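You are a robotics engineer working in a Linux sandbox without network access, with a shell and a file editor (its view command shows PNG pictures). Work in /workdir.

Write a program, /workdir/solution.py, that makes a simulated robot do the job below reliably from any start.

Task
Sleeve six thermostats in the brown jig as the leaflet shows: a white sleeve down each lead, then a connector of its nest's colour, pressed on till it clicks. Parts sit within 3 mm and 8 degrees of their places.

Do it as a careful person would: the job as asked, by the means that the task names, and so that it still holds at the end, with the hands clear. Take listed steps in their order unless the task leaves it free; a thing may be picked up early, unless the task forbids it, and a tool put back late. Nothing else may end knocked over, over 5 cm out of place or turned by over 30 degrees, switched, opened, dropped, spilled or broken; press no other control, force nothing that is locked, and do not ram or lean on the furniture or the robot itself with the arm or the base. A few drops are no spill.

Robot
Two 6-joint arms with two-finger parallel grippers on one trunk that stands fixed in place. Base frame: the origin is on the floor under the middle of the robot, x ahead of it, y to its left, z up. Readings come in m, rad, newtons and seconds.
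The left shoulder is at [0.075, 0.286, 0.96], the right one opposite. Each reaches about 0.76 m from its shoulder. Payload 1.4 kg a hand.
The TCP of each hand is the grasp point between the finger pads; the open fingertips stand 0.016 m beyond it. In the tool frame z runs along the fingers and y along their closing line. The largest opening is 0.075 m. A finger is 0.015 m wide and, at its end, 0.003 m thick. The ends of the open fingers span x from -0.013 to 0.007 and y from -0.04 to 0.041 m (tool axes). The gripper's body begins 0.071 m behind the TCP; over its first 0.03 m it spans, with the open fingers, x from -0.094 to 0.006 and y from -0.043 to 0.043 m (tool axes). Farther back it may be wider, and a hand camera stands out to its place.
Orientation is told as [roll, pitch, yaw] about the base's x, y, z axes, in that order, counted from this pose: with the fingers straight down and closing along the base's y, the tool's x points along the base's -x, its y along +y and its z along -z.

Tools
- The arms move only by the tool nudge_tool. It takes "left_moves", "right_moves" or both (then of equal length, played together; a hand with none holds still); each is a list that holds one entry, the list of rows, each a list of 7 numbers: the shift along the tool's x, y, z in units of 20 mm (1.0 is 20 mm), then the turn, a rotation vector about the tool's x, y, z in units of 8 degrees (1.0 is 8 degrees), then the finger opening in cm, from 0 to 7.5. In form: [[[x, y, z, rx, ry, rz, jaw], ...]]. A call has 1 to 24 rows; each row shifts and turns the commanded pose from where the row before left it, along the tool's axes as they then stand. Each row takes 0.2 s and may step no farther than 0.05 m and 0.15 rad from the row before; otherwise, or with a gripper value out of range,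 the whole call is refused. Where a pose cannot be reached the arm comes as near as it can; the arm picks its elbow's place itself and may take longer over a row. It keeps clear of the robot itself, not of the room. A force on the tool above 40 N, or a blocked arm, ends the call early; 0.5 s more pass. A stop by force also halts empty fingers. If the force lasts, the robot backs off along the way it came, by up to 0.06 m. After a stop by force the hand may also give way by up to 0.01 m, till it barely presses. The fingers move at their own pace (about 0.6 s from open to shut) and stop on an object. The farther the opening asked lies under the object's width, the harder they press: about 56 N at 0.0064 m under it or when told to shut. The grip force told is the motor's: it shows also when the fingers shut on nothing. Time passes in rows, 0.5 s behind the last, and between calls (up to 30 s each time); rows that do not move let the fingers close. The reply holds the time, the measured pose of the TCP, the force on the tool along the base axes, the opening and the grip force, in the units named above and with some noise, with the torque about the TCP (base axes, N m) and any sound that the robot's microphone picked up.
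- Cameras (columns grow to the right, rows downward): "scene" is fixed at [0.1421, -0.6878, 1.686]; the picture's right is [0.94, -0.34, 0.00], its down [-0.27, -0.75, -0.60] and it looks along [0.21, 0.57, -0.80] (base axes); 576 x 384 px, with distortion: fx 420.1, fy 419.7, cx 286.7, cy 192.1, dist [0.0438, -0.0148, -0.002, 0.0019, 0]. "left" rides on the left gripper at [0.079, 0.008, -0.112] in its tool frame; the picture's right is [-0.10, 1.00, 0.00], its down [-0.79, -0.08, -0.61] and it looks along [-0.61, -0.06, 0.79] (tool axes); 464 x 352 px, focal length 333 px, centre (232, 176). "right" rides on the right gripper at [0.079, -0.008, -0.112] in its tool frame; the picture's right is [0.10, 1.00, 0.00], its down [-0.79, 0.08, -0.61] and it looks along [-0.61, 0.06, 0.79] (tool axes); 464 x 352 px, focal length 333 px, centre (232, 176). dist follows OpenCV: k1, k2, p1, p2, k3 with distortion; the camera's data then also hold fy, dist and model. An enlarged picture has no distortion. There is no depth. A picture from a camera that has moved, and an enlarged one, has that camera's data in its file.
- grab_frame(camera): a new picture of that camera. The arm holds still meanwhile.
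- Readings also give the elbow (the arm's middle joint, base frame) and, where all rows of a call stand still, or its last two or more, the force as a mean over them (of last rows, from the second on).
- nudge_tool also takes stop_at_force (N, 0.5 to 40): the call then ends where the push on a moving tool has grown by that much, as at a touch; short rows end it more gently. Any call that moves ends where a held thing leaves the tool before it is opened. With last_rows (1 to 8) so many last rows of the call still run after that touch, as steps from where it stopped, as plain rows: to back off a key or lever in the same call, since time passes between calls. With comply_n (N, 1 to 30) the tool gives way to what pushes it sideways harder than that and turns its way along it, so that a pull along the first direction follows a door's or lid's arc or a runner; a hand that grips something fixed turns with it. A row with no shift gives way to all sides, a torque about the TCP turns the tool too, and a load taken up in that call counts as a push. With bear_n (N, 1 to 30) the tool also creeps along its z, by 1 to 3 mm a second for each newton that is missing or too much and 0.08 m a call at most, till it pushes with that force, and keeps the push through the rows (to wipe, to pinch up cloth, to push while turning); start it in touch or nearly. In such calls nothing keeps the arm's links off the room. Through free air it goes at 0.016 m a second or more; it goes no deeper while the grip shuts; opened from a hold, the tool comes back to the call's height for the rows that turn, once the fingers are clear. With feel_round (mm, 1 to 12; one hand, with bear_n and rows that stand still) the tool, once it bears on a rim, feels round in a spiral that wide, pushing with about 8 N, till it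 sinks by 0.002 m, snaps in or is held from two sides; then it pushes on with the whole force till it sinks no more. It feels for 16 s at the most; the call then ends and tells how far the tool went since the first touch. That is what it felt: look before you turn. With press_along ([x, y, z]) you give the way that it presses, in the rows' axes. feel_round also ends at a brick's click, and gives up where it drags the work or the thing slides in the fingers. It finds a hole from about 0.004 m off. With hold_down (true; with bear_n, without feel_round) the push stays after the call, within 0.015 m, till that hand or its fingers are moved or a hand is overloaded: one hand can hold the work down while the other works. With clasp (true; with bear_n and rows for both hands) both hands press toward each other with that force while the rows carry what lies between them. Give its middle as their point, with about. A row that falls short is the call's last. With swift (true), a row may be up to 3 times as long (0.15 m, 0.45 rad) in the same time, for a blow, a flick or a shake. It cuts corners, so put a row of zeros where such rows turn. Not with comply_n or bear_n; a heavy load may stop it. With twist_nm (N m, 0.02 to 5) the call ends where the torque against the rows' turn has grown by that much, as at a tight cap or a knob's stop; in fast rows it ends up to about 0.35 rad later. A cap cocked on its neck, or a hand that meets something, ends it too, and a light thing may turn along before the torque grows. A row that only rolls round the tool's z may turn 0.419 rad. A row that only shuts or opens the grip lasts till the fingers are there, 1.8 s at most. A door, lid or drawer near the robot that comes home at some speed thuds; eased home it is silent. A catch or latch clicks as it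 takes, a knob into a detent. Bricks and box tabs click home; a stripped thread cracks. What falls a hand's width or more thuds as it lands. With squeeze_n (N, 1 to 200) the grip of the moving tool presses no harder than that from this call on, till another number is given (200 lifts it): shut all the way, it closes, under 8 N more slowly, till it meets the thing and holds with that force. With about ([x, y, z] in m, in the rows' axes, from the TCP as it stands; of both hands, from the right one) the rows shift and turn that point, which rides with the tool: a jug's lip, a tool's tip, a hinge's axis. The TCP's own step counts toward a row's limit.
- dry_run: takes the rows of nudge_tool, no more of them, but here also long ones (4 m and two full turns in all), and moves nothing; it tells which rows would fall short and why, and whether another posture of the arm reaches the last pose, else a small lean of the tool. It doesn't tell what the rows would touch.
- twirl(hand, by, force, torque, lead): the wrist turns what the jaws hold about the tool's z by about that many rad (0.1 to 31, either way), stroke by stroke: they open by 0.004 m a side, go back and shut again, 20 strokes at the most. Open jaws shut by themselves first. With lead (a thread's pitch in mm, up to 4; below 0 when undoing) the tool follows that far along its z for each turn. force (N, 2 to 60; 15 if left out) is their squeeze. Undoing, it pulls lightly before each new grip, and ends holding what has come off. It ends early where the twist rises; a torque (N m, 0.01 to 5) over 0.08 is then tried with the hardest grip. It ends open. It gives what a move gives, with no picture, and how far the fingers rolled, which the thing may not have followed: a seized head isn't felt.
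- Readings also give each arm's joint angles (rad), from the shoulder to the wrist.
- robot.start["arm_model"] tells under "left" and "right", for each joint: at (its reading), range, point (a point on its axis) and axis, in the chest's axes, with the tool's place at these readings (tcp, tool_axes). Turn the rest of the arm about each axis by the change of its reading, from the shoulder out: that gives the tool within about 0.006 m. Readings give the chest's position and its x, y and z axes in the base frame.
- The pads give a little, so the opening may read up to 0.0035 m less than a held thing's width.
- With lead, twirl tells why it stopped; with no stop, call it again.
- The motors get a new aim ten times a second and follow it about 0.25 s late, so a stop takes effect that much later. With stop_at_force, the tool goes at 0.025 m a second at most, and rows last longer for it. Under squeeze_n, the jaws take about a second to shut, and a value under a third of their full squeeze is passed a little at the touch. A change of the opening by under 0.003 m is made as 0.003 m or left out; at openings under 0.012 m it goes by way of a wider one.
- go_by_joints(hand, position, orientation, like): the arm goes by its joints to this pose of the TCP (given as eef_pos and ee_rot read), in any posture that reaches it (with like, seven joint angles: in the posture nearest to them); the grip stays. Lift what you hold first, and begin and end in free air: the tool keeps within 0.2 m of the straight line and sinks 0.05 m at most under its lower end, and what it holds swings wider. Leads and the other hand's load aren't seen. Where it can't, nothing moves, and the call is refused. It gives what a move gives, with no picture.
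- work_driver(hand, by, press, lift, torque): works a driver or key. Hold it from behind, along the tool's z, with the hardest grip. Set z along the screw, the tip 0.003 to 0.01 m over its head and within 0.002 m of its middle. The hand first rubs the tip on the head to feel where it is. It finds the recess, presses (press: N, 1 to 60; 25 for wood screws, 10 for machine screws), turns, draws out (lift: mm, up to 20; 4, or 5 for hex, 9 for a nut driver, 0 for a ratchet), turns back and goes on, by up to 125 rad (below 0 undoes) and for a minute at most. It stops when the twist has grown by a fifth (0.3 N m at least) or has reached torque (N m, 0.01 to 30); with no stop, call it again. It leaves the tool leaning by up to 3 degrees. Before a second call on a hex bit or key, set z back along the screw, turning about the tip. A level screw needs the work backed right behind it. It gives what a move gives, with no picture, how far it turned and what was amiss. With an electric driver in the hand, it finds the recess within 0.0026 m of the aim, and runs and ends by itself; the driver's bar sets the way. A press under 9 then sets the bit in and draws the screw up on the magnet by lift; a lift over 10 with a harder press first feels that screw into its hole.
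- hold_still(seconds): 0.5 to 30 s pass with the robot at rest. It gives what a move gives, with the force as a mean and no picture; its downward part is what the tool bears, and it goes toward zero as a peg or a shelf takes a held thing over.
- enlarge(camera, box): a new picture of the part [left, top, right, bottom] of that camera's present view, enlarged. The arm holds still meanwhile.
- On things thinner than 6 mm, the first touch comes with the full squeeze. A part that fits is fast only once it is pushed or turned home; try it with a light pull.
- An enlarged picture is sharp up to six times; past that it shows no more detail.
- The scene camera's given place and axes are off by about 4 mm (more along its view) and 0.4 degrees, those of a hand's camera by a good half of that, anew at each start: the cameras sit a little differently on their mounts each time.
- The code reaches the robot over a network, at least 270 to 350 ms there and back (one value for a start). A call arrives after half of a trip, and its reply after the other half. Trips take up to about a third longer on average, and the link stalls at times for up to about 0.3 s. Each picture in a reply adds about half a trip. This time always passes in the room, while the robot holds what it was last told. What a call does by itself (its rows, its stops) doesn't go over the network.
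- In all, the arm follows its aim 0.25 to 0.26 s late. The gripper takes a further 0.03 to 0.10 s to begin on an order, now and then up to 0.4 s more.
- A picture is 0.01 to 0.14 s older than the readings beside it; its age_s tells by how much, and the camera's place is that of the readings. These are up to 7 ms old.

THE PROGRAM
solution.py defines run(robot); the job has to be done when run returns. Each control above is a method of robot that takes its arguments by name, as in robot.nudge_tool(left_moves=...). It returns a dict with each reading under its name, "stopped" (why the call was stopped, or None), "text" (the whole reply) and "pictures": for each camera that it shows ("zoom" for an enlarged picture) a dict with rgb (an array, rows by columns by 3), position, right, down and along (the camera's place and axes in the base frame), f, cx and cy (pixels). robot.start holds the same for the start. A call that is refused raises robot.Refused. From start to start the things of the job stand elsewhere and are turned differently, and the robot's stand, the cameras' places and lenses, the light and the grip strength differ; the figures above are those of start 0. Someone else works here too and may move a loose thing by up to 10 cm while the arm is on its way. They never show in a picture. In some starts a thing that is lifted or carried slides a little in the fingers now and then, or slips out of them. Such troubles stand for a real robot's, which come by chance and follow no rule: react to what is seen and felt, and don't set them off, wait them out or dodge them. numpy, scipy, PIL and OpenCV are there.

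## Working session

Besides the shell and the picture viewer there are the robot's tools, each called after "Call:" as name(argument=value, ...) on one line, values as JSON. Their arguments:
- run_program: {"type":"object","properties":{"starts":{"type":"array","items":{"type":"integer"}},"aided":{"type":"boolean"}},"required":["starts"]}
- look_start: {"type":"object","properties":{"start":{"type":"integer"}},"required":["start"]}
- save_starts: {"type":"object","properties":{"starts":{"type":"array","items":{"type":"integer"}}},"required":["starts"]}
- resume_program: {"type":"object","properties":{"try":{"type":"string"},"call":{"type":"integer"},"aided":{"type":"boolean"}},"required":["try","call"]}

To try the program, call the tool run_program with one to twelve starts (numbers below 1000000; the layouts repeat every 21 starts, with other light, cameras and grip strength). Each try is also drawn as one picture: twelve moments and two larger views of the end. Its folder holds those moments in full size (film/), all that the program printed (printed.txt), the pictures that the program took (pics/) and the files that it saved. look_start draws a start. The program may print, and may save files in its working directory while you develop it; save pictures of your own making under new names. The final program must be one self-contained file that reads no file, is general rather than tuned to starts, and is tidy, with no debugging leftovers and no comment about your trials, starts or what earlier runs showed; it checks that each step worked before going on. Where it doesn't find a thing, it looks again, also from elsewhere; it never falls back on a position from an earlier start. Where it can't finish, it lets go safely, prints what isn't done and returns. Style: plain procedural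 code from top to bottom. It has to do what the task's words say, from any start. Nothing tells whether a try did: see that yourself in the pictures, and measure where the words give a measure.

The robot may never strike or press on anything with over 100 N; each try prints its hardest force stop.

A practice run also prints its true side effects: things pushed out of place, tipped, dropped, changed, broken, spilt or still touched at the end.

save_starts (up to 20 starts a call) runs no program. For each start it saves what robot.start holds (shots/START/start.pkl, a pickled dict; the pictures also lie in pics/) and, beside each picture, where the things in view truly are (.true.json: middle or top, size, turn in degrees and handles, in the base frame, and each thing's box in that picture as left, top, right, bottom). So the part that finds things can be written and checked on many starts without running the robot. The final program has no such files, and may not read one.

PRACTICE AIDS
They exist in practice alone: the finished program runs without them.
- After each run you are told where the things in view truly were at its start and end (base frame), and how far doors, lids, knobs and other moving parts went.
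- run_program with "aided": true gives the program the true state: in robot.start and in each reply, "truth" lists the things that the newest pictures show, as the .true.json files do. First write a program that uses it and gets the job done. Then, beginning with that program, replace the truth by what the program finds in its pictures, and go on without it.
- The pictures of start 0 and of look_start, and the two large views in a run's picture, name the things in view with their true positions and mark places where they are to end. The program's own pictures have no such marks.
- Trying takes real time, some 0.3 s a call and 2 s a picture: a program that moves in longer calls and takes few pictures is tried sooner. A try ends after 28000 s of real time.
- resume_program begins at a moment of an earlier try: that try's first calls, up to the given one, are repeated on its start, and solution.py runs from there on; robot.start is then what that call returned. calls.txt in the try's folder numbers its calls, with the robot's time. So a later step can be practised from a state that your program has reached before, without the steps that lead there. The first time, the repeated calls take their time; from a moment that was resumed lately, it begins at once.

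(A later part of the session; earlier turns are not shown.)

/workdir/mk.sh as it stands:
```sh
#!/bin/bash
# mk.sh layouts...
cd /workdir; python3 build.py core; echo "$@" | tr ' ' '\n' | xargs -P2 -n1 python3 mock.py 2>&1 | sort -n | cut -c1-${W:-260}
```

```bash
cd /workdir && (./mk.sh 3 7 8 10 > mk_out.txt 2>&1 &) ; cat src/00_head.py src/10_geom.py src/20_kin.py src/25_room.py
```

```text
"""Sleeve six thermostats in the brown jig.

The thermostats go into the nests, then a sleeve down each lead, then a connector of the
nest's colour onto each lead. Lengths are in metres. Places are told in a frame that is
tied to the jig as the scene camera sees it; the arms' readings are corrected to that frame.
"""
import pickle, time, traceback #dbg
import cv2
import numpy as np
from scipy import ndimage
from scipy.spatial.transform import Rotation

MM = 0.001
DEG = np.pi / 180
UP = np.array([0.0, 0.0, 1.0])
TOOL_DOWN = np.diag([-1.0, 1.0, -1.0])
SIDES = ("right", "left")
COLOURS = ("red", "yellow", "blue")
KINDS = ("thermostat", "sleeve", "connector")

TABLE = 0.74
JIG_TOP = TABLE + 14 * MM
NEST_FLOOR = TABLE + 9 * MM
HOLDER_TOP = TABLE + 20 * MM
HOLE_DEPTH = 16 * MM
NEST_Y = (2.5 - np.arange(6)) * 48 * MM
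HOLDER_SLEEVES = np.array([(x, y, 0) for x in (22, 66) for y in (42, 0, -42)]) * MM
HOLDER_HOLES = np.array([(x, y, 0) for x in (-24, -66) for y in (42, 0, -42)]) * MM

# What is known of the room and of the two arms; filled in by run.
world = {}
arms = {}


class Trouble(Exception):
    """A step did not work out and may be tried anew."""
def log(*a): #dbg
    print("%6.1f" % world.get("clock", 0), *[np.round(x, 2) if isinstance(x, (float, np.ndarray)) else x for x in a], flush=True) #dbg


# ---------------------------------------------------------------- geometry

def norm(v):
    return np.linalg.norm(v, axis=-1)


def unit(v):
    return v / np.maximum(norm(v), 1e-12)[..., None]


def dot(a, b):
    return np.sum(a * b, axis=-1)


def flat(v):
    return v * np.array([1.0, 1.0, 0.0])


def turn(vector):
    return Rotation.from_rotvec(vector).as_matrix()


def turn_of(matrix):
    return Rotation.from_matrix(matrix).as_rotvec()


def yawed(angle):
    return turn(np.multiply.outer(angle, UP))


def heading(v):
    return np.arctan2(v[..., 1], v[..., 0])


def wrap(angle):
    return (angle + np.pi) % (2 * np.pi) - np.pi


def tool_axes(yaw, pitch):
    """Tool axes with the fingers leaning by pitch from straight down toward the heading yaw."""
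    return yawed(yaw) @ turn(np.multiply.outer(pitch, [0.0, -1.0, 0.0])) @ TOOL_DOWN


def placed(frame, points):
    """Points of a frame (origin, axes) in the coordinates that the frame is told in."""
    return frame[0] + np.asarray(points) @ frame[1].T


def local(frame, points):
    return (np.asarray(points) - frame[0]) @ frame[1]


def jacobian(function, x, step=1e-5):
    value = function(x)
    return value, np.stack([(function(x + e) - value) / step for e in np.eye(len(x)) * step], -1)


def combinations(*choices):
    return [values.ravel() for values in np.meshgrid(*choices, indexing="ij")]


# ---------------------------------------------------------------- kinematics

def new_arm(side, start):
    model = start["arm_model"][side]
    moving = [0, 1, 3, 4, 5, 6]
    chest = np.array(start["chest position"])
    points = np.array(model["point"])[moving] + chest
    axes = unit(np.array(model["axis"])[moving])
    tcp = np.array(model["tcp"]) + chest
    frame = Rotation.from_matrix(np.array(model["tool_axes"]).T).as_matrix()
    wrist = points[4] + axes[4] * dot(points[5] - points[4], axes[4])
    arm = dict(side=side, base=flat(points[0]) + UP * points[1][2], wrist=frame.T @ (wrist - tcp),
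               links=(norm(flat(points[1] - points[0])), norm(points[2] - points[1]),
                      norm(points[3] - points[2]), norm(wrist - points[3])),
               jaw=0.075, load=None, errors=np.zeros(len(ERROR_SPREAD)), sightings=[], slack=0.0, parked=0, parking=False,
               hemmed_in=0, shift=np.zeros(3), white=np.ones(3))
    across = np.cross(UP, unit(flat(wrist - arm["base"])))
    senses = np.sign(dot(axes, np.array([UP, across, across, across, np.cross(wrist - points[3], across), frame[:, 2]])))
    limits = (np.array(model["range"])[moving] - np.array(model["at"])[moving][:, None]) * senses[:, None]
    arm["limits"] = np.sort(limits + posture(arm, tcp, frame)[0][:, None], axis=1)
    # With the hand turned square to the arm, two joints line up and the wrist swings wildly.
    arm["limits"][4] = arm["limits"][4].clip(-80 * DEG, 80 * DEG)
    camera = start["pictures"][side]
    lens = frame.T @ np.stack([camera["right"], camera["down"], camera["along"]], 1)
    arm["mount"] = (local((tcp, frame), camera["position"]), Rotation.from_matrix(lens).as_matrix())
    return arm


def posture(arm, p, axes):
    """Joint angles for tool poses, how far each is beyond the arm's length, and where the joints lie."""
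    reach, upper, fore, link = arm["links"]
    wrist = p + axes @ arm["wrist"]
    out = unit(flat(wrist - arm["base"]))
    across = np.cross(UP, out)
    z = axes[..., 2]
    ahead = unit(z - dot(z, across)[..., None] * across)
    knuckle = wrist - link * ahead
    shoulder = arm["base"] + reach * out
    u, v = dot(knuckle - shoulder, out), (knuckle - shoulder)[..., 2]
    bend = np.arccos(np.clip((u * u + v * v - upper ** 2 - fore ** 2) / (2 * upper * fore), -1, 1))
    lift = np.arctan2(u, v) - np.arctan2(fore * np.sin(bend), upper + fore * np.cos(bend))
    pitch = np.arctan2(dot(ahead, out), ahead[..., 2]) % (2 * np.pi) - lift - bend
    pivot = np.cross(ahead, across)
    roll = np.arctan2(dot(np.cross(axes[..., 0], pivot), z), -dot(pivot, axes[..., 0]))
    angles = np.stack([heading(out), lift, bend, pitch, np.arcsin(np.clip(dot(z, across), -1, 1)), roll], -1)
    elbow = shoulder + upper * (np.sin(lift)[..., None] * out + np.cos(lift)[..., None] * UP)
    joints = dict(shoulder=shoulder, elbow=elbow, knuckle=knuckle, wrist=wrist, across=across, pivot=pivot)
    return angles, np.hypot(u, v) - upper - fore, joints


def pose_at(arm, angles):
    reach, upper, fore, link = arm["links"]
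    swing, lift, bend, pitch, side, roll = angles
    out = np.array([np.cos(swing), np.sin(swing), 0.0])
    across = np.cross(UP, out)
    along = [np.sin(a) * out + np.cos(a) * UP for a in np.cumsum([lift, bend, pitch])]
    z = np.cos(side) * along[2] + np.sin(side) * across
    x = turn(z * roll) @ np.cross(across, along[2])
    axes = np.stack([x, np.cross(z, x), z], 1)
    wrist = arm["base"] + reach * out + upper * along[0] + fore * along[1] + link * along[2]
    return wrist - axes @ arm["wrist"], axes


def joint_room(arm, p, axes):
    """Angle that is left to the nearest joint stop in true poses; below zero out of reach."""
    angles, beyond, _ = posture(arm, p - arm["errors"][FOOT_SHIFT], axes)
    angles = angles - arm["errors"][JOINT_OFFSETS]
    room = np.minimum(angles - arm["limits"][:, 0], arm["limits"][:, 1] - angles).min(-1)
    return np.minimum(room, -beyond * 12)


# ---------------------------------------------------------------- keeping clear

# The robot itself keeps the links of one arm this much farther from the other arm than their size asks.
LINK_MARGIN = 0.03
PARKING_SWINGS = (0.9, 1.6)


def parked_pose(arm, swing):
    return pose_at(arm, [np.sign(arm["base"][1]) * swing, -0.5, 1.9, 1.2, 0, 0])


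def finger_balls(opening):
    """Balls (x, y, z, radius) that fill the two fingers, in the tool's frame; ever more amply toward their roots."""
    balls = []
    for z, ample in ((14.5, 1), (11, 1), (6, 1.05), (0, 1.15), (-7, 1.3), (-15, 1.4), (-24, 1.45), (-34, 1.45), (-46, 1.45), (-60, 1.4)):
        thick = 2.7 + 0.23 * (16 - z)
        back = -6 - 1.1 * (16 - z) + 0.7 * thick
        for x in np.linspace(7 - thick / 2, back, int((7 - back) / max(thick, 4.5)) + 2):
            balls += [(x, s * (opening / MM + thick) / 2, z, ample * thick / 2) for s in (-1, 1)]
    return np.array(balls) * MM


def hand_balls(arm):
    balls = [(x, y, -86, 19) for x in (-8, -32, -56, -80) for y in (-32, -11, 11, 32)]
    balls += [(-44, 0, z, 34) for z in (-115, -145, -175)]
    beside = arm["mount"][0][1] / MM
    balls += [(x, beside, -124, 9) for x in (0, 11, 22, 33, 44, 55, 66)] + [(85, beside, -121, 21)]
    return np.array(balls) * MM


def arm_balls(arm, p, axes):
    """Middles and radii of the balls that fill the hand and the links, for several poses."""
    hand = hand_balls(arm)
    joints = posture(arm, p, axes)[2]
    links = [joints["wrist"] + 0.05 * joints["pivot"], joints["wrist"]]
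    links += [joints["knuckle"] + t * (joints["elbow"] - joints["knuckle"]) for t in (0, 0.25, 0.5, 0.75, 1)]
    links += [(joints["elbow"] + joints["shoulder"]) / 2]
    middles = np.concatenate([p[:, None] + hand[:, :3] @ axes.transpose(0, 2, 1), np.stack(links, 1)], 1)
    return middles, np.r_[hand[:, 3], np.array([50, 38, 48, 42, 42, 42, 55, 45]) * MM]


def box_gap(points, frame, low, high):
    inside = local(frame, points)
    out = np.maximum(np.array(low) - inside, inside - np.array(high))
    return norm(np.maximum(out, 0)) + np.minimum(out.max(-1), 0)


def rod_gap(points, a, b, radius):
    t = np.clip((points - a) @ (b - a) / max(dot(b - a, b - a), 1e-12), 0, 1)
    return norm(points - a - t[..., None] * (b - a)) - radius


def parts_gap(points, spare):
    """Distance from points to the parts on the bench, but for those to be spared."""
    gap, low = np.full(points.shape[:-1], np.inf), points[..., 2] < TABLE + 0.2
    some, least = points[low], gap[low]
    for part in world["parts"]:
        if not part.get("held") and not any(part is other for other in spare):
            if len(some) and norm(flat(some - part["frame"][0])).min() < 0.15:
                for rod in rods_of(part):
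                    least = np.minimum(least, rod_gap(some, *rod))
    gap[low] = least
    return gap


def room_gap(points, spare=()):
    """The same for the bench and all that stands on it."""
    gap = np.minimum(points[..., 2] - TABLE, parts_gap(points, spare))
    for box in world["boxes"]:
        gap = np.minimum(gap, box_gap(points, *box))
    return gap


def clearance(arm, p, axes, opening, spare=(), alone=False):
    """Free room round the fingers with their load, and round the rest of the arm, for several poses.

    With alone, the other arm is taken to be parked.
    """
    p, axes = np.reshape(p, (-1, 3)), np.reshape(axes, (-1, 3, 3))
    fingers = finger_balls(opening)
    if arm["load"] is not None:
        fingers = np.vstack([fingers, arm["load"]])
    tips = p[:, None] + fingers[:, :3] @ axes.transpose(0, 2, 1)
    middles, radii = arm_balls(arm, p, axes)
    near = (room_gap(tips, spare) - fingers[:, 3]).min(1)
    far = (room_gap(middles, spare) - radii).min(1)
    # The robot keeps clear of its own body by its readings.
    as_read = middles - arm["errors"][FOOT_SHIFT]
    body = np.min([box_gap(as_read, *box) for box in ROBOT_BODY], 0) - radii - 3 * MM
    own = rod_gap(as_read[:, :-3], arm["base"] - 0.07 * UP, arm["base"], 0.055) - radii[:-3]
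    shoulder, elbow = (posture(arm, p, axes)[2][name][:, None] for name in ("shoulder", "elbow"))
    for t in (0.3, 0.55, 0.8):
        hand = norm(middles[:, :-8] - shoulder - t * (elbow - shoulder)) - radii[:-8] - 0.04
        far = np.minimum(far, hand.min(1))
    far = np.min([far, body.min(1), own.min(1)], 0)
    other = other_arm(arm)
    if not alone:
        return near, np.minimum(far, arms_gap(arm, p, axes, opening, other, tool_pose(other)) - 0.01)
    close = norm(flat(p - other["base"])) < 0.45
    if close.any():
        gap = arms_gap(arm, p[close], axes[close], opening, other, parked_pose(other, PARKING_SWINGS[-1]))
        far[close] = np.minimum(far[close], gap - 0.02)
    return near, far


def arms_gap(arm, p, axes, opening, other, other_pose):
    def balls(which, at, turned, jaw):
        middles, radii = arm_balls(which, at, turned)
        fingers = np.array([(x, s * (jaw / MM / 2 + 6), z, r) for s in (-1, 1)
                            for x, z, r in ((0, 4, 14), (-14, -22, 24), (-12, -52, 22), (-46, -46, 24), (-80, -62, 20))]) * MM
        tips = at[:, None] + fingers[:, :3] @ turned.transpose(0, 2, 1)
        radii[-6:] += LINK_MARGIN
        return np.concatenate([middles, tips], 1), np.r_[radii, fingers[:, 3]]

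    mine, my_radii = balls(arm, np.reshape(p, (-1, 3)), np.reshape(axes, (-1, 3, 3)), opening)
    theirs, their_radii = balls(other, other_pose[0][None], other_pose[1][None], other["jaw"])
    return (norm(mine[:, :, None] - theirs[0]) - my_radii[:, None] - their_radii).min((1, 2))


def lowest_point(arm, p, axes):
    p, axes = np.reshape(p, (-1, 3)), np.reshape(axes, (-1, 3, 3))
    balls = np.vstack([finger_balls(arm["jaw"]), hand_balls(arm)] + [arm["load"]] * (arm["load"] is not None))
    return (p[:, None, 2] + axes[:, 2] @ balls[:, :3].T - balls[:, 3]).min(1)


def other_arm(arm):
    return arms["left" if arm["side"] == "right" else "right"]
```

```bash
cd /workdir && cat src/30_move.py src/40_see.py
```

```text
# ---------------------------------------------------------------- moving

# Spread of what makes the true hand differ from its reading: joint offsets, sag of the
# joints under the arm's weight, and the shift and tilt of the arm's foot.
ERROR_SPREAD = np.r_[np.full(6, 1.5 * DEG), np.full(4, 2.0 * DEG), np.full(3, 8 * MM), np.full(2, 0.3 * DEG)]
JOINT_OFFSETS, FOOT_SHIFT = slice(0, 6), slice(10, 13)
SWING_PLAY = 0.15 * DEG
CRUISE = TABLE + 0.135
PAD_GIVE = 3.5 * MM


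def error_basis(arm, p, axes):
    """Shift and turn of the hand (6 rows) for each kind of error (columns)."""
    joints = posture(arm, p, axes)[2]
    across = joints["across"]
    hinges = [(UP, arm["base"]), (across, joints["shoulder"]), (across, joints["elbow"]), (across, joints["knuckle"]),
              (joints["pivot"], joints["wrist"]), (axes[:, 2], joints["wrist"])]
    columns = [np.r_[np.cross(axis, p - at), axis] for axis, at in hinges]
    weight = joints["wrist"] + 0.05 * axes[:, 2]
    columns += [columns[i] * dot(np.cross(weight - hinges[i][1], -UP), hinges[i][0]) / lever
                for i, lever in ((1, 0.5), (2, 0.4), (3, 0.2), (4, 0.2))]
    columns += [np.r_[e, 0, 0, 0] for e in np.eye(3)]
    columns += [np.r_[np.cross(e, p - arm["base"]), e] for e in np.eye(3)[:2]]
    return np.array(columns).T


def pose_error(arm, p, axes):
    basis = error_basis(arm, p, axes)
    return basis @ arm["errors"] + basis[:, 0] * arm["slack"]


def follow_swing(arm, p, axes):
    """The arm trails its first motor by the play of the gear."""
    swing = heading(p + axes @ arm["wrist"] - arm["base"])
    arm["slack"] = np.clip(arm["slack"] - wrap(swing - arm.get("swing", swing)), -SWING_PLAY, SWING_PLAY)
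    arm["swing"] = swing


def learn_errors(arm, reading, tool, information):
    """Fit the arm's errors to all the times that its camera saw where the hand truly was; the newest counts most."""
    basis = error_basis(arm, *reading)
    error = np.r_[tool[0] - reading[0], turn_of(tool[1] @ reading[1].T)] - basis[:, 0] * arm["slack"]
    to_camera = np.eye(6)
    to_camera[:3, 3:] = np.cross(np.eye(3), tool[1] @ arm["mount"][0]).T
    doubt = np.linalg.inv(to_camera.T @ information @ to_camera + np.diag(np.repeat([400.0, 4.0], 3)))
    arm["sightings"] = arm["sightings"][-40:] + [(basis, error, doubt)]
    total, pull = np.diag(1 / ERROR_SPREAD ** 2), np.zeros(len(ERROR_SPREAD))
    for age, (basis, error, doubt) in enumerate(reversed(arm["sightings"])):
        weight = np.linalg.inv(doubt + np.diag(np.repeat([0.5 * MM, 0.15 * DEG], 3) ** 2) * (1 + age))
        total, pull = total + basis.T @ weight @ basis, pull + basis.T @ weight @ error
    arm["errors"] = np.linalg.solve(total, pull)


def true_pose(arm, reading):
    error = pose_error(arm, *reading)
    return reading[0] + error[:3], turn(error[3:]) @ reading[1]


def reading_for(arm, p, axes):
    error = pose_error(arm, p, axes)
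    error = pose_error(arm, p - error[:3], turn(-error[3:]) @ axes)
    return p - error[:3], turn(-error[3:]) @ axes


def tool_pose(arm):
    return true_pose(arm, arm["reading"])


def take_readings(reply):
    world["clock"] = reply["clock"]
    for side, arm in arms.items():
        arm["reading"] = (np.array(reply[side + "_eef_pos"]),
                          Rotation.from_euler("xyz", reply[side + "_ee_rot"]).as_matrix() @ TOOL_DOWN)
        follow_swing(arm, *arm["reading"])
        arm["opening"] = reply[side + "_opening"]
        arm["force"] = np.array(reply[side + "_contact_force"])


def play(arm, poses, rest=0, **options):
    """Send the commanded pose through these poses, told as readings. Returns the last reply."""
    rows = []
    for p, axes in poses:
        rows.append([*local(arm["aim"], p) / 0.02, *turn_of(arm["aim"][1].T @ axes) / (8 * DEG), arm["jaw"] * 100])
        arm["aim"] = (p, axes)
    for p, axes in poses[:-2]:
        follow_swing(arm, p, axes)
    rows += [[0, 0, 0, 0, 0, 0, arm["jaw"] * 100]] * rest
    for first in range(0, len(rows), 24):
        moves = {arm["side"] + "_moves": [np.array(rows[first:first + 24], float).tolist()]}
        try:
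            reply = world["robot"].nudge_tool(**moves, **options)
        except world["robot"].Refused as refusal:
            arm["aim"] = arm["reading"]
            raise Trouble("a move was refused: %s" % refusal) from None
        take_readings(reply)
        if reply["stopped"]:
            log("STOPPED", arm["side"], reply["stopped"], arm["force"]) #dbg
            arm["aim"] = arm["reading"]
            break
    if arm["load"] is not None and (arm["opening"] < arm["width"] - PAD_GIVE or "left the tool" in reply["text"]):
        arm["load"] = None
        raise Trouble("a part slipped out of the %s hand" % arm["side"])
    return reply


def straight(start, goal, pace=0.03, swing=0.12):
    spin = turn_of(goal[1] @ start[1].T)
    count = int(max(norm(goal[0] - start[0]) / pace, norm(spin) / swing)) + 1
    return [(start[0] + t * (goal[0] - start[0]), turn(t * spin) @ start[1]) for t in np.arange(1, count + 1) / count]


def by_joints(arm, start, goal):
    shift = arm["errors"][FOOT_SHIFT]
    first, last = (posture(arm, p - shift, axes)[0] for p, axes in (start, goal))
    count = 2
    while True:
        poses = [pose_at(arm, first + t * (last - first)) for t in np.linspace(0, 1, count + 1)]
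        poses = [(p + shift, axes) for p, axes in poses]
        excess = max(max(norm(b[0] - a[0]) / 0.04, norm(turn_of(b[1] @ a[1].T)) / 0.14) for a, b in zip(poses, poses[1:]))
        if excess <= 1:
            return poses[1:]
        count = int(count * excess) + 1


def stacked(poses):
    return np.array([pose[0] for pose in poses]), np.array([pose[1] for pose in poses])


def way_up(arm, pose, height):
    """Poses from this one on till all of the hand is above the height: straight up, then drawn in, leant and turned if the
    joints need that. None if the hand cannot get so high."""
    p, axes = pose
    out, least = unit(flat(p - arm["base"])), min(0.06, joint_room(arm, p, axes) - 0.001)
    for twists in ([0], [-30, -15, -7, 7, 15, 30]):
        choices = np.array(combinations(np.arange(0, 0.21, 0.02), np.arange(-30, 41, 10) * DEG, np.array(twists) * DEG))
        pulls, leans, twists = choices[:, np.argsort((1, 0.1, 0.1) @ abs(choices), kind="stable")]
        turned = turn(np.outer(leans, np.cross(out, UP))) @ turn(np.outer(twists, UP)) @ axes
        points = p - np.outer(pulls, out)
        points[:, 2] += np.maximum(height - lowest_point(arm, points, turned), 0)
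        good = np.flatnonzero(joint_room(arm, points, turned) > least)
        if len(good):
            upright = straight(pose, (flat(p) + points[good[0], 2] * UP, axes), 0.02)
            poses = [pose] + upright[:np.cumprod(joint_room(arm, *stacked(upright)) > least).sum()]
            return poses + straight(poses[-1], (points[good[0]], turned[good[0]]), 0.02)
    return None


def way_is_free(arm, poses, tight):
    """The way must keep its distance, less of it if tight; it may be about as close to things as its two ends are."""
    p, axes = stacked(poses)
    p, axes = np.vstack([p, (p[1:] + p[:-1]) / 2]), np.vstack([axes, axes[1:]])
    ends = [0, len(poses) - 1]
    room = joint_room(arm, p, axes)
    if room.min() < min(0.02, room[ends].min() - (0.03 if tight else 0.001)):
        return False
    wanted, slack = ((1 * MM, 3 * MM), 4 * MM) if tight else ((6 * MM, 10 * MM), 1 * MM)
    return all(gaps.min() > min(least, gaps[ends].min() - slack) for gaps, least in zip(clearance(arm, p, axes, arm["jaw"]), wanted))


def find_way(arm, goal, tight=False):
    """The legs of a free way, each its poses and how exactly it has to end; None if there is no such way.

    The rise is a leg of its own: rows count from the command, and a hand that bears on something is bent away from that.
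    """
    start = tool_pose(arm)
    if norm(goal[0] - start[0]) < 0.07 and norm(turn_of(goal[1] @ start[1].T)) < 0.5:
        if way_is_free(arm, [start] + straight(start, goal, 0.01), False):
            return [(straight(start, goal), 10 * MM)]
    swings = [posture(arm, *pose)[0][0] for pose in (start, goal)]
    tucked = [[], [pose_at(arm, [np.mean(swings), 0.1, 1.5, 1.0, 0, 0])],
              [pose_at(arm, [swing, -0.4, 1.8, 1.0, 0, 0]) for swing in swings]]
    for between in tucked:
        for height in CRUISE + np.array([15, 40, 0, 100]) * MM:
            up, down = way_up(arm, start, height), way_up(arm, goal, height)
            if up is None or down is None:
                continue
            stops = [up[-1]] + between + [down[-1]]
            middle = sum((by_joints(arm, a, b) for a, b in zip(stops, stops[1:])), [])
            high = lowest_point(arm, *stacked(middle)).min() > min(height - 12 * MM, CRUISE + 3 * MM)
            if high and way_is_free(arm, up + middle + down[::-1], tight):
                rises, sinks = (int(norm(way[-1][0] - way[0][0]) > 5 * MM) for way in (up, down))
                return [(up[1:], 12 * MM)] * rises + [(middle, (4 if sinks else 10) * MM)] + [(down[-2::-1], 4 * MM)] * sinks
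    return None


def follow(arm, poses, within):
    """Go through poses and come to rest near the last one."""
    start, goal = tool_pose(arm), poses[-1]
    for _ in range(4):
        arm["aim"] = arm["reading"]
        readings = [arm["aim"]]
        for pose in poses:
            readings += straight(readings[-1], reading_for(arm, *pose), 0.048, 0.148)
        reply = play(arm, readings[1:-1] + straight(readings[-2], readings[-1], 0.008, 0.05), 1)
        if reply["stopped"]:
            raise Trouble("the %s arm was stopped on its way" % arm["side"])
        here, poses, barred = tool_pose(arm), [goal], "robot's body" in reply["text"]
        if norm(goal[0] - here[0]) < within and norm(turn_of(goal[1] @ here[1].T)) < 2 * DEG:
            return
        if barred and norm(goal[0] - here[0]) > 0.03:
            break
    log("off goal", arm["side"], (goal[0] - here[0]) / MM, turn_of(goal[1] @ here[1].T) / DEG) #dbg
    if norm(goal[0] - here[0]) > 2 * within:
        if barred and norm(here[0] - start[0]) < 0.03:
            # A hand that is caught at the robot's own body gets free by moving away from it.
            arm["aim"] = arm["reading"]
            step(arm, 12 * MM * unit(flat(here[0] - arm["base"])), rest=1)
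        raise Trouble("the %s arm did not get to its goal" % arm["side"])


def travel(arm, p, axes):
    """Take the hand to a pose through free air, over the top of the things on the bench."""
    other = other_arm(arm)
    may_yield = not arm["parking"] and other["load"] is None
    for swing in [None] + [swing for swing in PARKING_SWINGS if may_yield and swing > other["parked"]]:
        if swing:
            park(other, swing)
        last_try = not may_yield or other["parked"] >= PARKING_SWINGS[-1]
        if arms_gap(arm, p, axes, arm["jaw"], other, tool_pose(other))[0] > (0.012 if last_try else 0.025):
            legs = find_way(arm, (p, axes)) or (last_try or other["parked"]) and find_way(arm, (p, axes), True)
            if legs:
                arm.update(parked=0, hemmed_in=0)
                for leg in legs:
                    follow(arm, *leg)
                return
    arm["hemmed_in"] += 1
    here = tool_pose(arm)
    if arm["hemmed_in"] > 1 and lowest_point(arm, *here)[0] < CRUISE - 0.01:
        # A hand that time after time finds no way out goes up as it came down, however close that is.
        follow(arm, (way_up(arm, here, CRUISE) or [here, (here[0] + 0.03 * UP, here[1])])[1:], 10 * MM)
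    raise Trouble("no free way for the %s arm" % arm["side"])


def park(arm, swing=PARKING_SWINGS[0]):
    """Fold the arm up to its own side, out of the way of the other one and of the scene camera."""
    if arm["parked"] == swing:
        return
    arm["parking"] = True
    try:
        travel(arm, *parked_pose(arm, swing))
    finally:
        arm["parking"] = False
    arm["parked"] = swing


def step(arm, shift=np.zeros(3), spin=np.zeros(3), about=None, pace=0.01, rest=0, **options):
    """Shift the commanded pose, and turn it about a point."""
    p, axes = arm["aim"]
    lever = np.zeros(3) if about is None else tool_pose(arm)[0] - about
    goal = (p + shift + turn(spin) @ lever - lever, turn(spin) @ axes)
    return play(arm, straight(arm["aim"], goal, pace), rest, **options)


def set_jaw(arm, opening, **options):
    arm["jaw"] = opening
    return play(arm, [], 1, **options)


# ---------------------------------------------------------------- pictures

def project(view, points):
    inside = local(view["pose"], points)
    return view["centre"] + view["f"] * inside[..., :2] / np.maximum(inside[..., 2:], 1e-3)


def rays(view, pixels):
    slope = (np.asarray(pixels, float) - view["centre"]) / view["f"]
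    return unit(np.concatenate([slope, np.ones_like(slope[..., :1])], -1) @ view["pose"][1].T)


def on_level(view, pixels, height):
    ray = rays(view, pixels)
    return view["pose"][0] + ray * (height - view["pose"][0][2]) / np.minimum(ray[..., 2:], -1e-6)


def pixels_per_metre(view, point):
    return view["f"] / local(view["pose"], point)[..., 2]


def in_picture(view, pixels, margin=2):
    size = np.array(view["rgb"].shape[1::-1])
    return np.all((pixels >= margin) & (pixels <= size - 1 - margin), -1)


def sample(image, pixels, outside=0.0):
    shape = pixels.shape[:-1]
    count = int(np.prod(shape))
    padded = np.zeros((-(-count // 1000) * 1000, 2), np.float32)
    padded[:count] = np.clip(pixels.reshape(-1, 2), -9, 9999)
    values = cv2.remap(image, padded.reshape(-1, 1000, 2), None, cv2.INTER_LINEAR, borderValue=(outside,) * 3)
    return values.reshape((-1,) + image.shape[2:])[:count].reshape(shape + image.shape[2:])


def ramp(x, low, high):
    return np.clip((x - low) / (high - low), 0, 1)


def new_view(picture, white, pose=None):
    """A picture with its camera, and how much each pixel has of the colours that matter."""
    rgb = picture["rgb"].astype(np.float32) * white.astype(np.float32)
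    logs = np.log(cv2.GaussianBlur(rgb, (0, 0), 0.6) + 8)
    warm, cold = logs[..., 0] - logs[..., 1], logs[..., 2] - logs[..., 1]
    lens = np.stack([picture["right"], picture["down"], picture["along"]], 1)
    view = dict(rgb=rgb, grey=rgb.mean(2), warm=warm, cold=cold, f=picture["f"], arm=None,
                centre=np.array([picture["cx"], picture["cy"]]) - 0.5,
                pose=pose or (np.array(picture["position"]), Rotation.from_matrix(lens).as_matrix()),
                red=ramp(warm + cold, 0.35, 0.7), blue=ramp(cold - warm, 0.35, 0.7),
                yellow=ramp(-cold - 1.5 * warm, 0.1, 0.35) * ramp(warm, -0.12, -0.04), free=np.ones(rgb.shape[:2], np.float32))
    view["brown"] = ramp(warm, 0.14, 0.3) * (1 - view["red"]) * (1 - view["yellow"])
    return view


def camera_pose(arm, tool):
    return placed(tool, arm["mount"][0] + arm["shift"]), tool[1] @ arm["mount"][1]


def tool_of(arm, camera, shift):
    axes = camera[1] @ arm["mount"][1].T
    return camera[0] - axes @ (arm["mount"][0] + shift), axes


def finger_outlines(opening):
    corners = [(7, 16, 3), (-6, 16, 3), (7, -12, 7), (-34, -12, 7), (7, -55, 25), (-95, -50, 25)]
    for sign in (-1, 1):
        for rows in (corners[:4], corners[2:]):
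            yield np.array([(x, sign * (opening / MM / 2 + y), z) for x, z, thick in rows for y in (0, thick)]) * MM
    yield np.array([(x, y, z) for x in (7, -95) for y in (-65, 65) for z in (-60, -80)]) * MM


def blank_out(weights, view, points, nearest=0.02):
    if local(view["pose"], points)[:, 2].min() > nearest:
        hull = cv2.convexHull(np.clip(project(view, points), -9999, 9999).round().astype(np.int32))
        cv2.fillConvexPoly(weights, hull, 0.0)


def hand_view(arm, picture):
    view = new_view(picture, arm["white"])
    view["reading"] = tool_of(arm, view["pose"], np.zeros(3))
    tool = true_pose(arm, view["reading"])
    view["pose"], view["arm"] = camera_pose(arm, tool), arm
    for outline in finger_outlines(arm["opening"]):
        blank_out(view["free"], view, placed(tool, outline), -1)
    view["free"] = cv2.erode(view["free"], np.ones((2 * int(view["f"] / 200) + 1,) * 2, np.uint8))
    return view


def camera_of(arm):
    """A hand's camera as it stands now, or the scene camera if arm is None."""
    whole = world["robot"].start["pictures"][arm["side"] if arm else "scene"]
    pose = camera_pose(arm, tool_pose(arm)) if arm else world["scene"]
    return dict(pose=pose, f=whole["f"], centre=np.array([whole["cx"], whole["cy"]]), rgb=whole["rgb"])


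def look(arm, point=None, zoom=1.0):
    """A picture from a hand's camera, or from the scene camera if arm is None, enlarged about a point."""
    name = arm["side"] if arm else "scene"
    size = np.array(camera_of(arm)["rgb"].shape[1::-1])
    middle = size / 2 if point is None else project(camera_of(arm), point)
    span = np.round(size / zoom)
    corner = np.clip(np.round(middle - span / 2), 0, size - span)
    if arm and zoom == 1:
        picture = world["robot"].grab_frame(camera=name)["pictures"][name]
    else:
        picture = world["robot"].enlarge(camera=name, box=[int(x) for x in (*corner, *(corner + span))])["pictures"]["zoom"]
    view = hand_view(arm, picture) if arm else new_view(picture, world["white"], world["scene"])
    keep(view, picture) #dbg
    return view


def look_closely(arm, point, width):
    """A picture that is enlarged so as to show about this width round a point."""
    camera = camera_of(arm)
    return look(arm, point, np.clip(camera["rgb"].shape[1] / (pixels_per_metre(camera, point) * width), 1, 6))
def keep(view, picture): #dbg
    world["shots"] = view["n"] = world.get("shots", 0) + 1 #dbg
    arm = view["arm"] #dbg
    pickle.dump(dict(picture=picture, pose=view["pose"], reading=view.get("reading"), clock=world.get("clock"), arm=arm and {k: v for k, v in arm.items() if k != "sightings"}, world={k: v for k, v in world.items() if k != "robot"}), open("v%03d.pkl" % view["n"], "wb")) #dbg


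def white_balance(rgb):
    """Gains that make the bench grey; it fills most of a picture of the work."""
    pixels = rgb.reshape(-1, 3).astype(float) + 8
    cast = np.median(np.log(pixels / pixels[:, 1:2]), axis=0)
    return np.exp(-cast)


def fit_edges(view, outline, x, spread, reaches, image=None):
    """Fit the numbers x so that the outline comes to lie on edges of the picture.

    outline(x) gives pixels (n, 2, 2): points and their neighbours along the edge. spread is how far x
    may be off, reaches how far (pixels) an edge is sought in each round. Returns x, its information
    matrix, and for each point how far it lies from its edge (inf with no edge, nan if out of sight).
    """
    image = cv2.GaussianBlur(view["rgb"] if image is None else image, (0, 0), 0.7)
    image = image.reshape(image.shape[:2] + (-1,))
    first, prior = np.array(x, float), np.diag(1 / np.square(spread))
    x = first.copy()
    for reach in reaches:
        pixels = outline(x)
        along = unit(pixels[:, 1] - pixels[:, 0])
        normal = np.stack([-along[:, 1], along[:, 0]], 1)
        offsets = np.arange(-reach - 1, reach + 1.01, 0.25)
        line = pixels[:, :1] + normal[:, None] * offsets[:, None]
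        profile = np.mean([sample(image, line + t * along[:, None]) for t in (-1, 0, 1)], 0).reshape(len(line), len(offsets), -1)
        slope = norm(profile[:, 8:] - profile[:, :-8]) * (1 - 0.3 * (offsets[4:-4] / reach) ** 2)
        best = slope.argmax(1)
        found, strength = offsets[4:-4][best], slope.max(1)
        seen = (sample(view["free"], pixels[:, 0] + normal * found[:, None]) > 0.99) & in_picture(view, pixels[:, 0], 4)
        usable = seen * ramp(strength, 5, 20) * (best > 0) * (best < slope.shape[1] - 1)
        slopes = jacobian(lambda y: dot(outline(y)[:, 0], normal), x)[1]
        change = np.zeros(len(x))
        for width in np.geomspace(reach, max(reach / 4, 0.5), 6):
            weights = usable / (1 + ((found - slopes @ change) / width) ** 2) ** 2 / (1 + width) ** 2
            information = (slopes.T * weights) @ slopes
            change = np.linalg.solve(information + prior, slopes.T @ (weights * found) + prior @ (first - x))
        x = x + change
    miss = np.where(usable > 0.2, abs(found - slopes @ change), np.inf)
    return x, information, np.where(seen, miss, np.nan)


def edge_line(a, b, count):
    points = np.array(a) + np.linspace(0.1, 0.9, count)[:, None] * (np.array(b) - np.array(a))
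    return np.stack([points, points + 0.1 * MM * unit(np.array(b) - np.array(a))], 1)


def edge_box(x, y, z, counts):
    """Edges of a level rectangle; counts are the points on a side along x and on one along y."""
    lines = [edge_line((x[0], at, z), (x[1], at, z), counts[0]) for at in y]
    return np.vstack(lines + [edge_line((at, y[0], z), (at, y[1], z), counts[1]) for at in x])


def edge_ring(middle, radius, count):
    angles = np.arange(count)[:, None] * 2 * np.pi / count + np.array([0, 0.02])
    return np.array(middle) + radius * np.stack([np.cos(angles), np.sin(angles), 0 * angles], -1)
```

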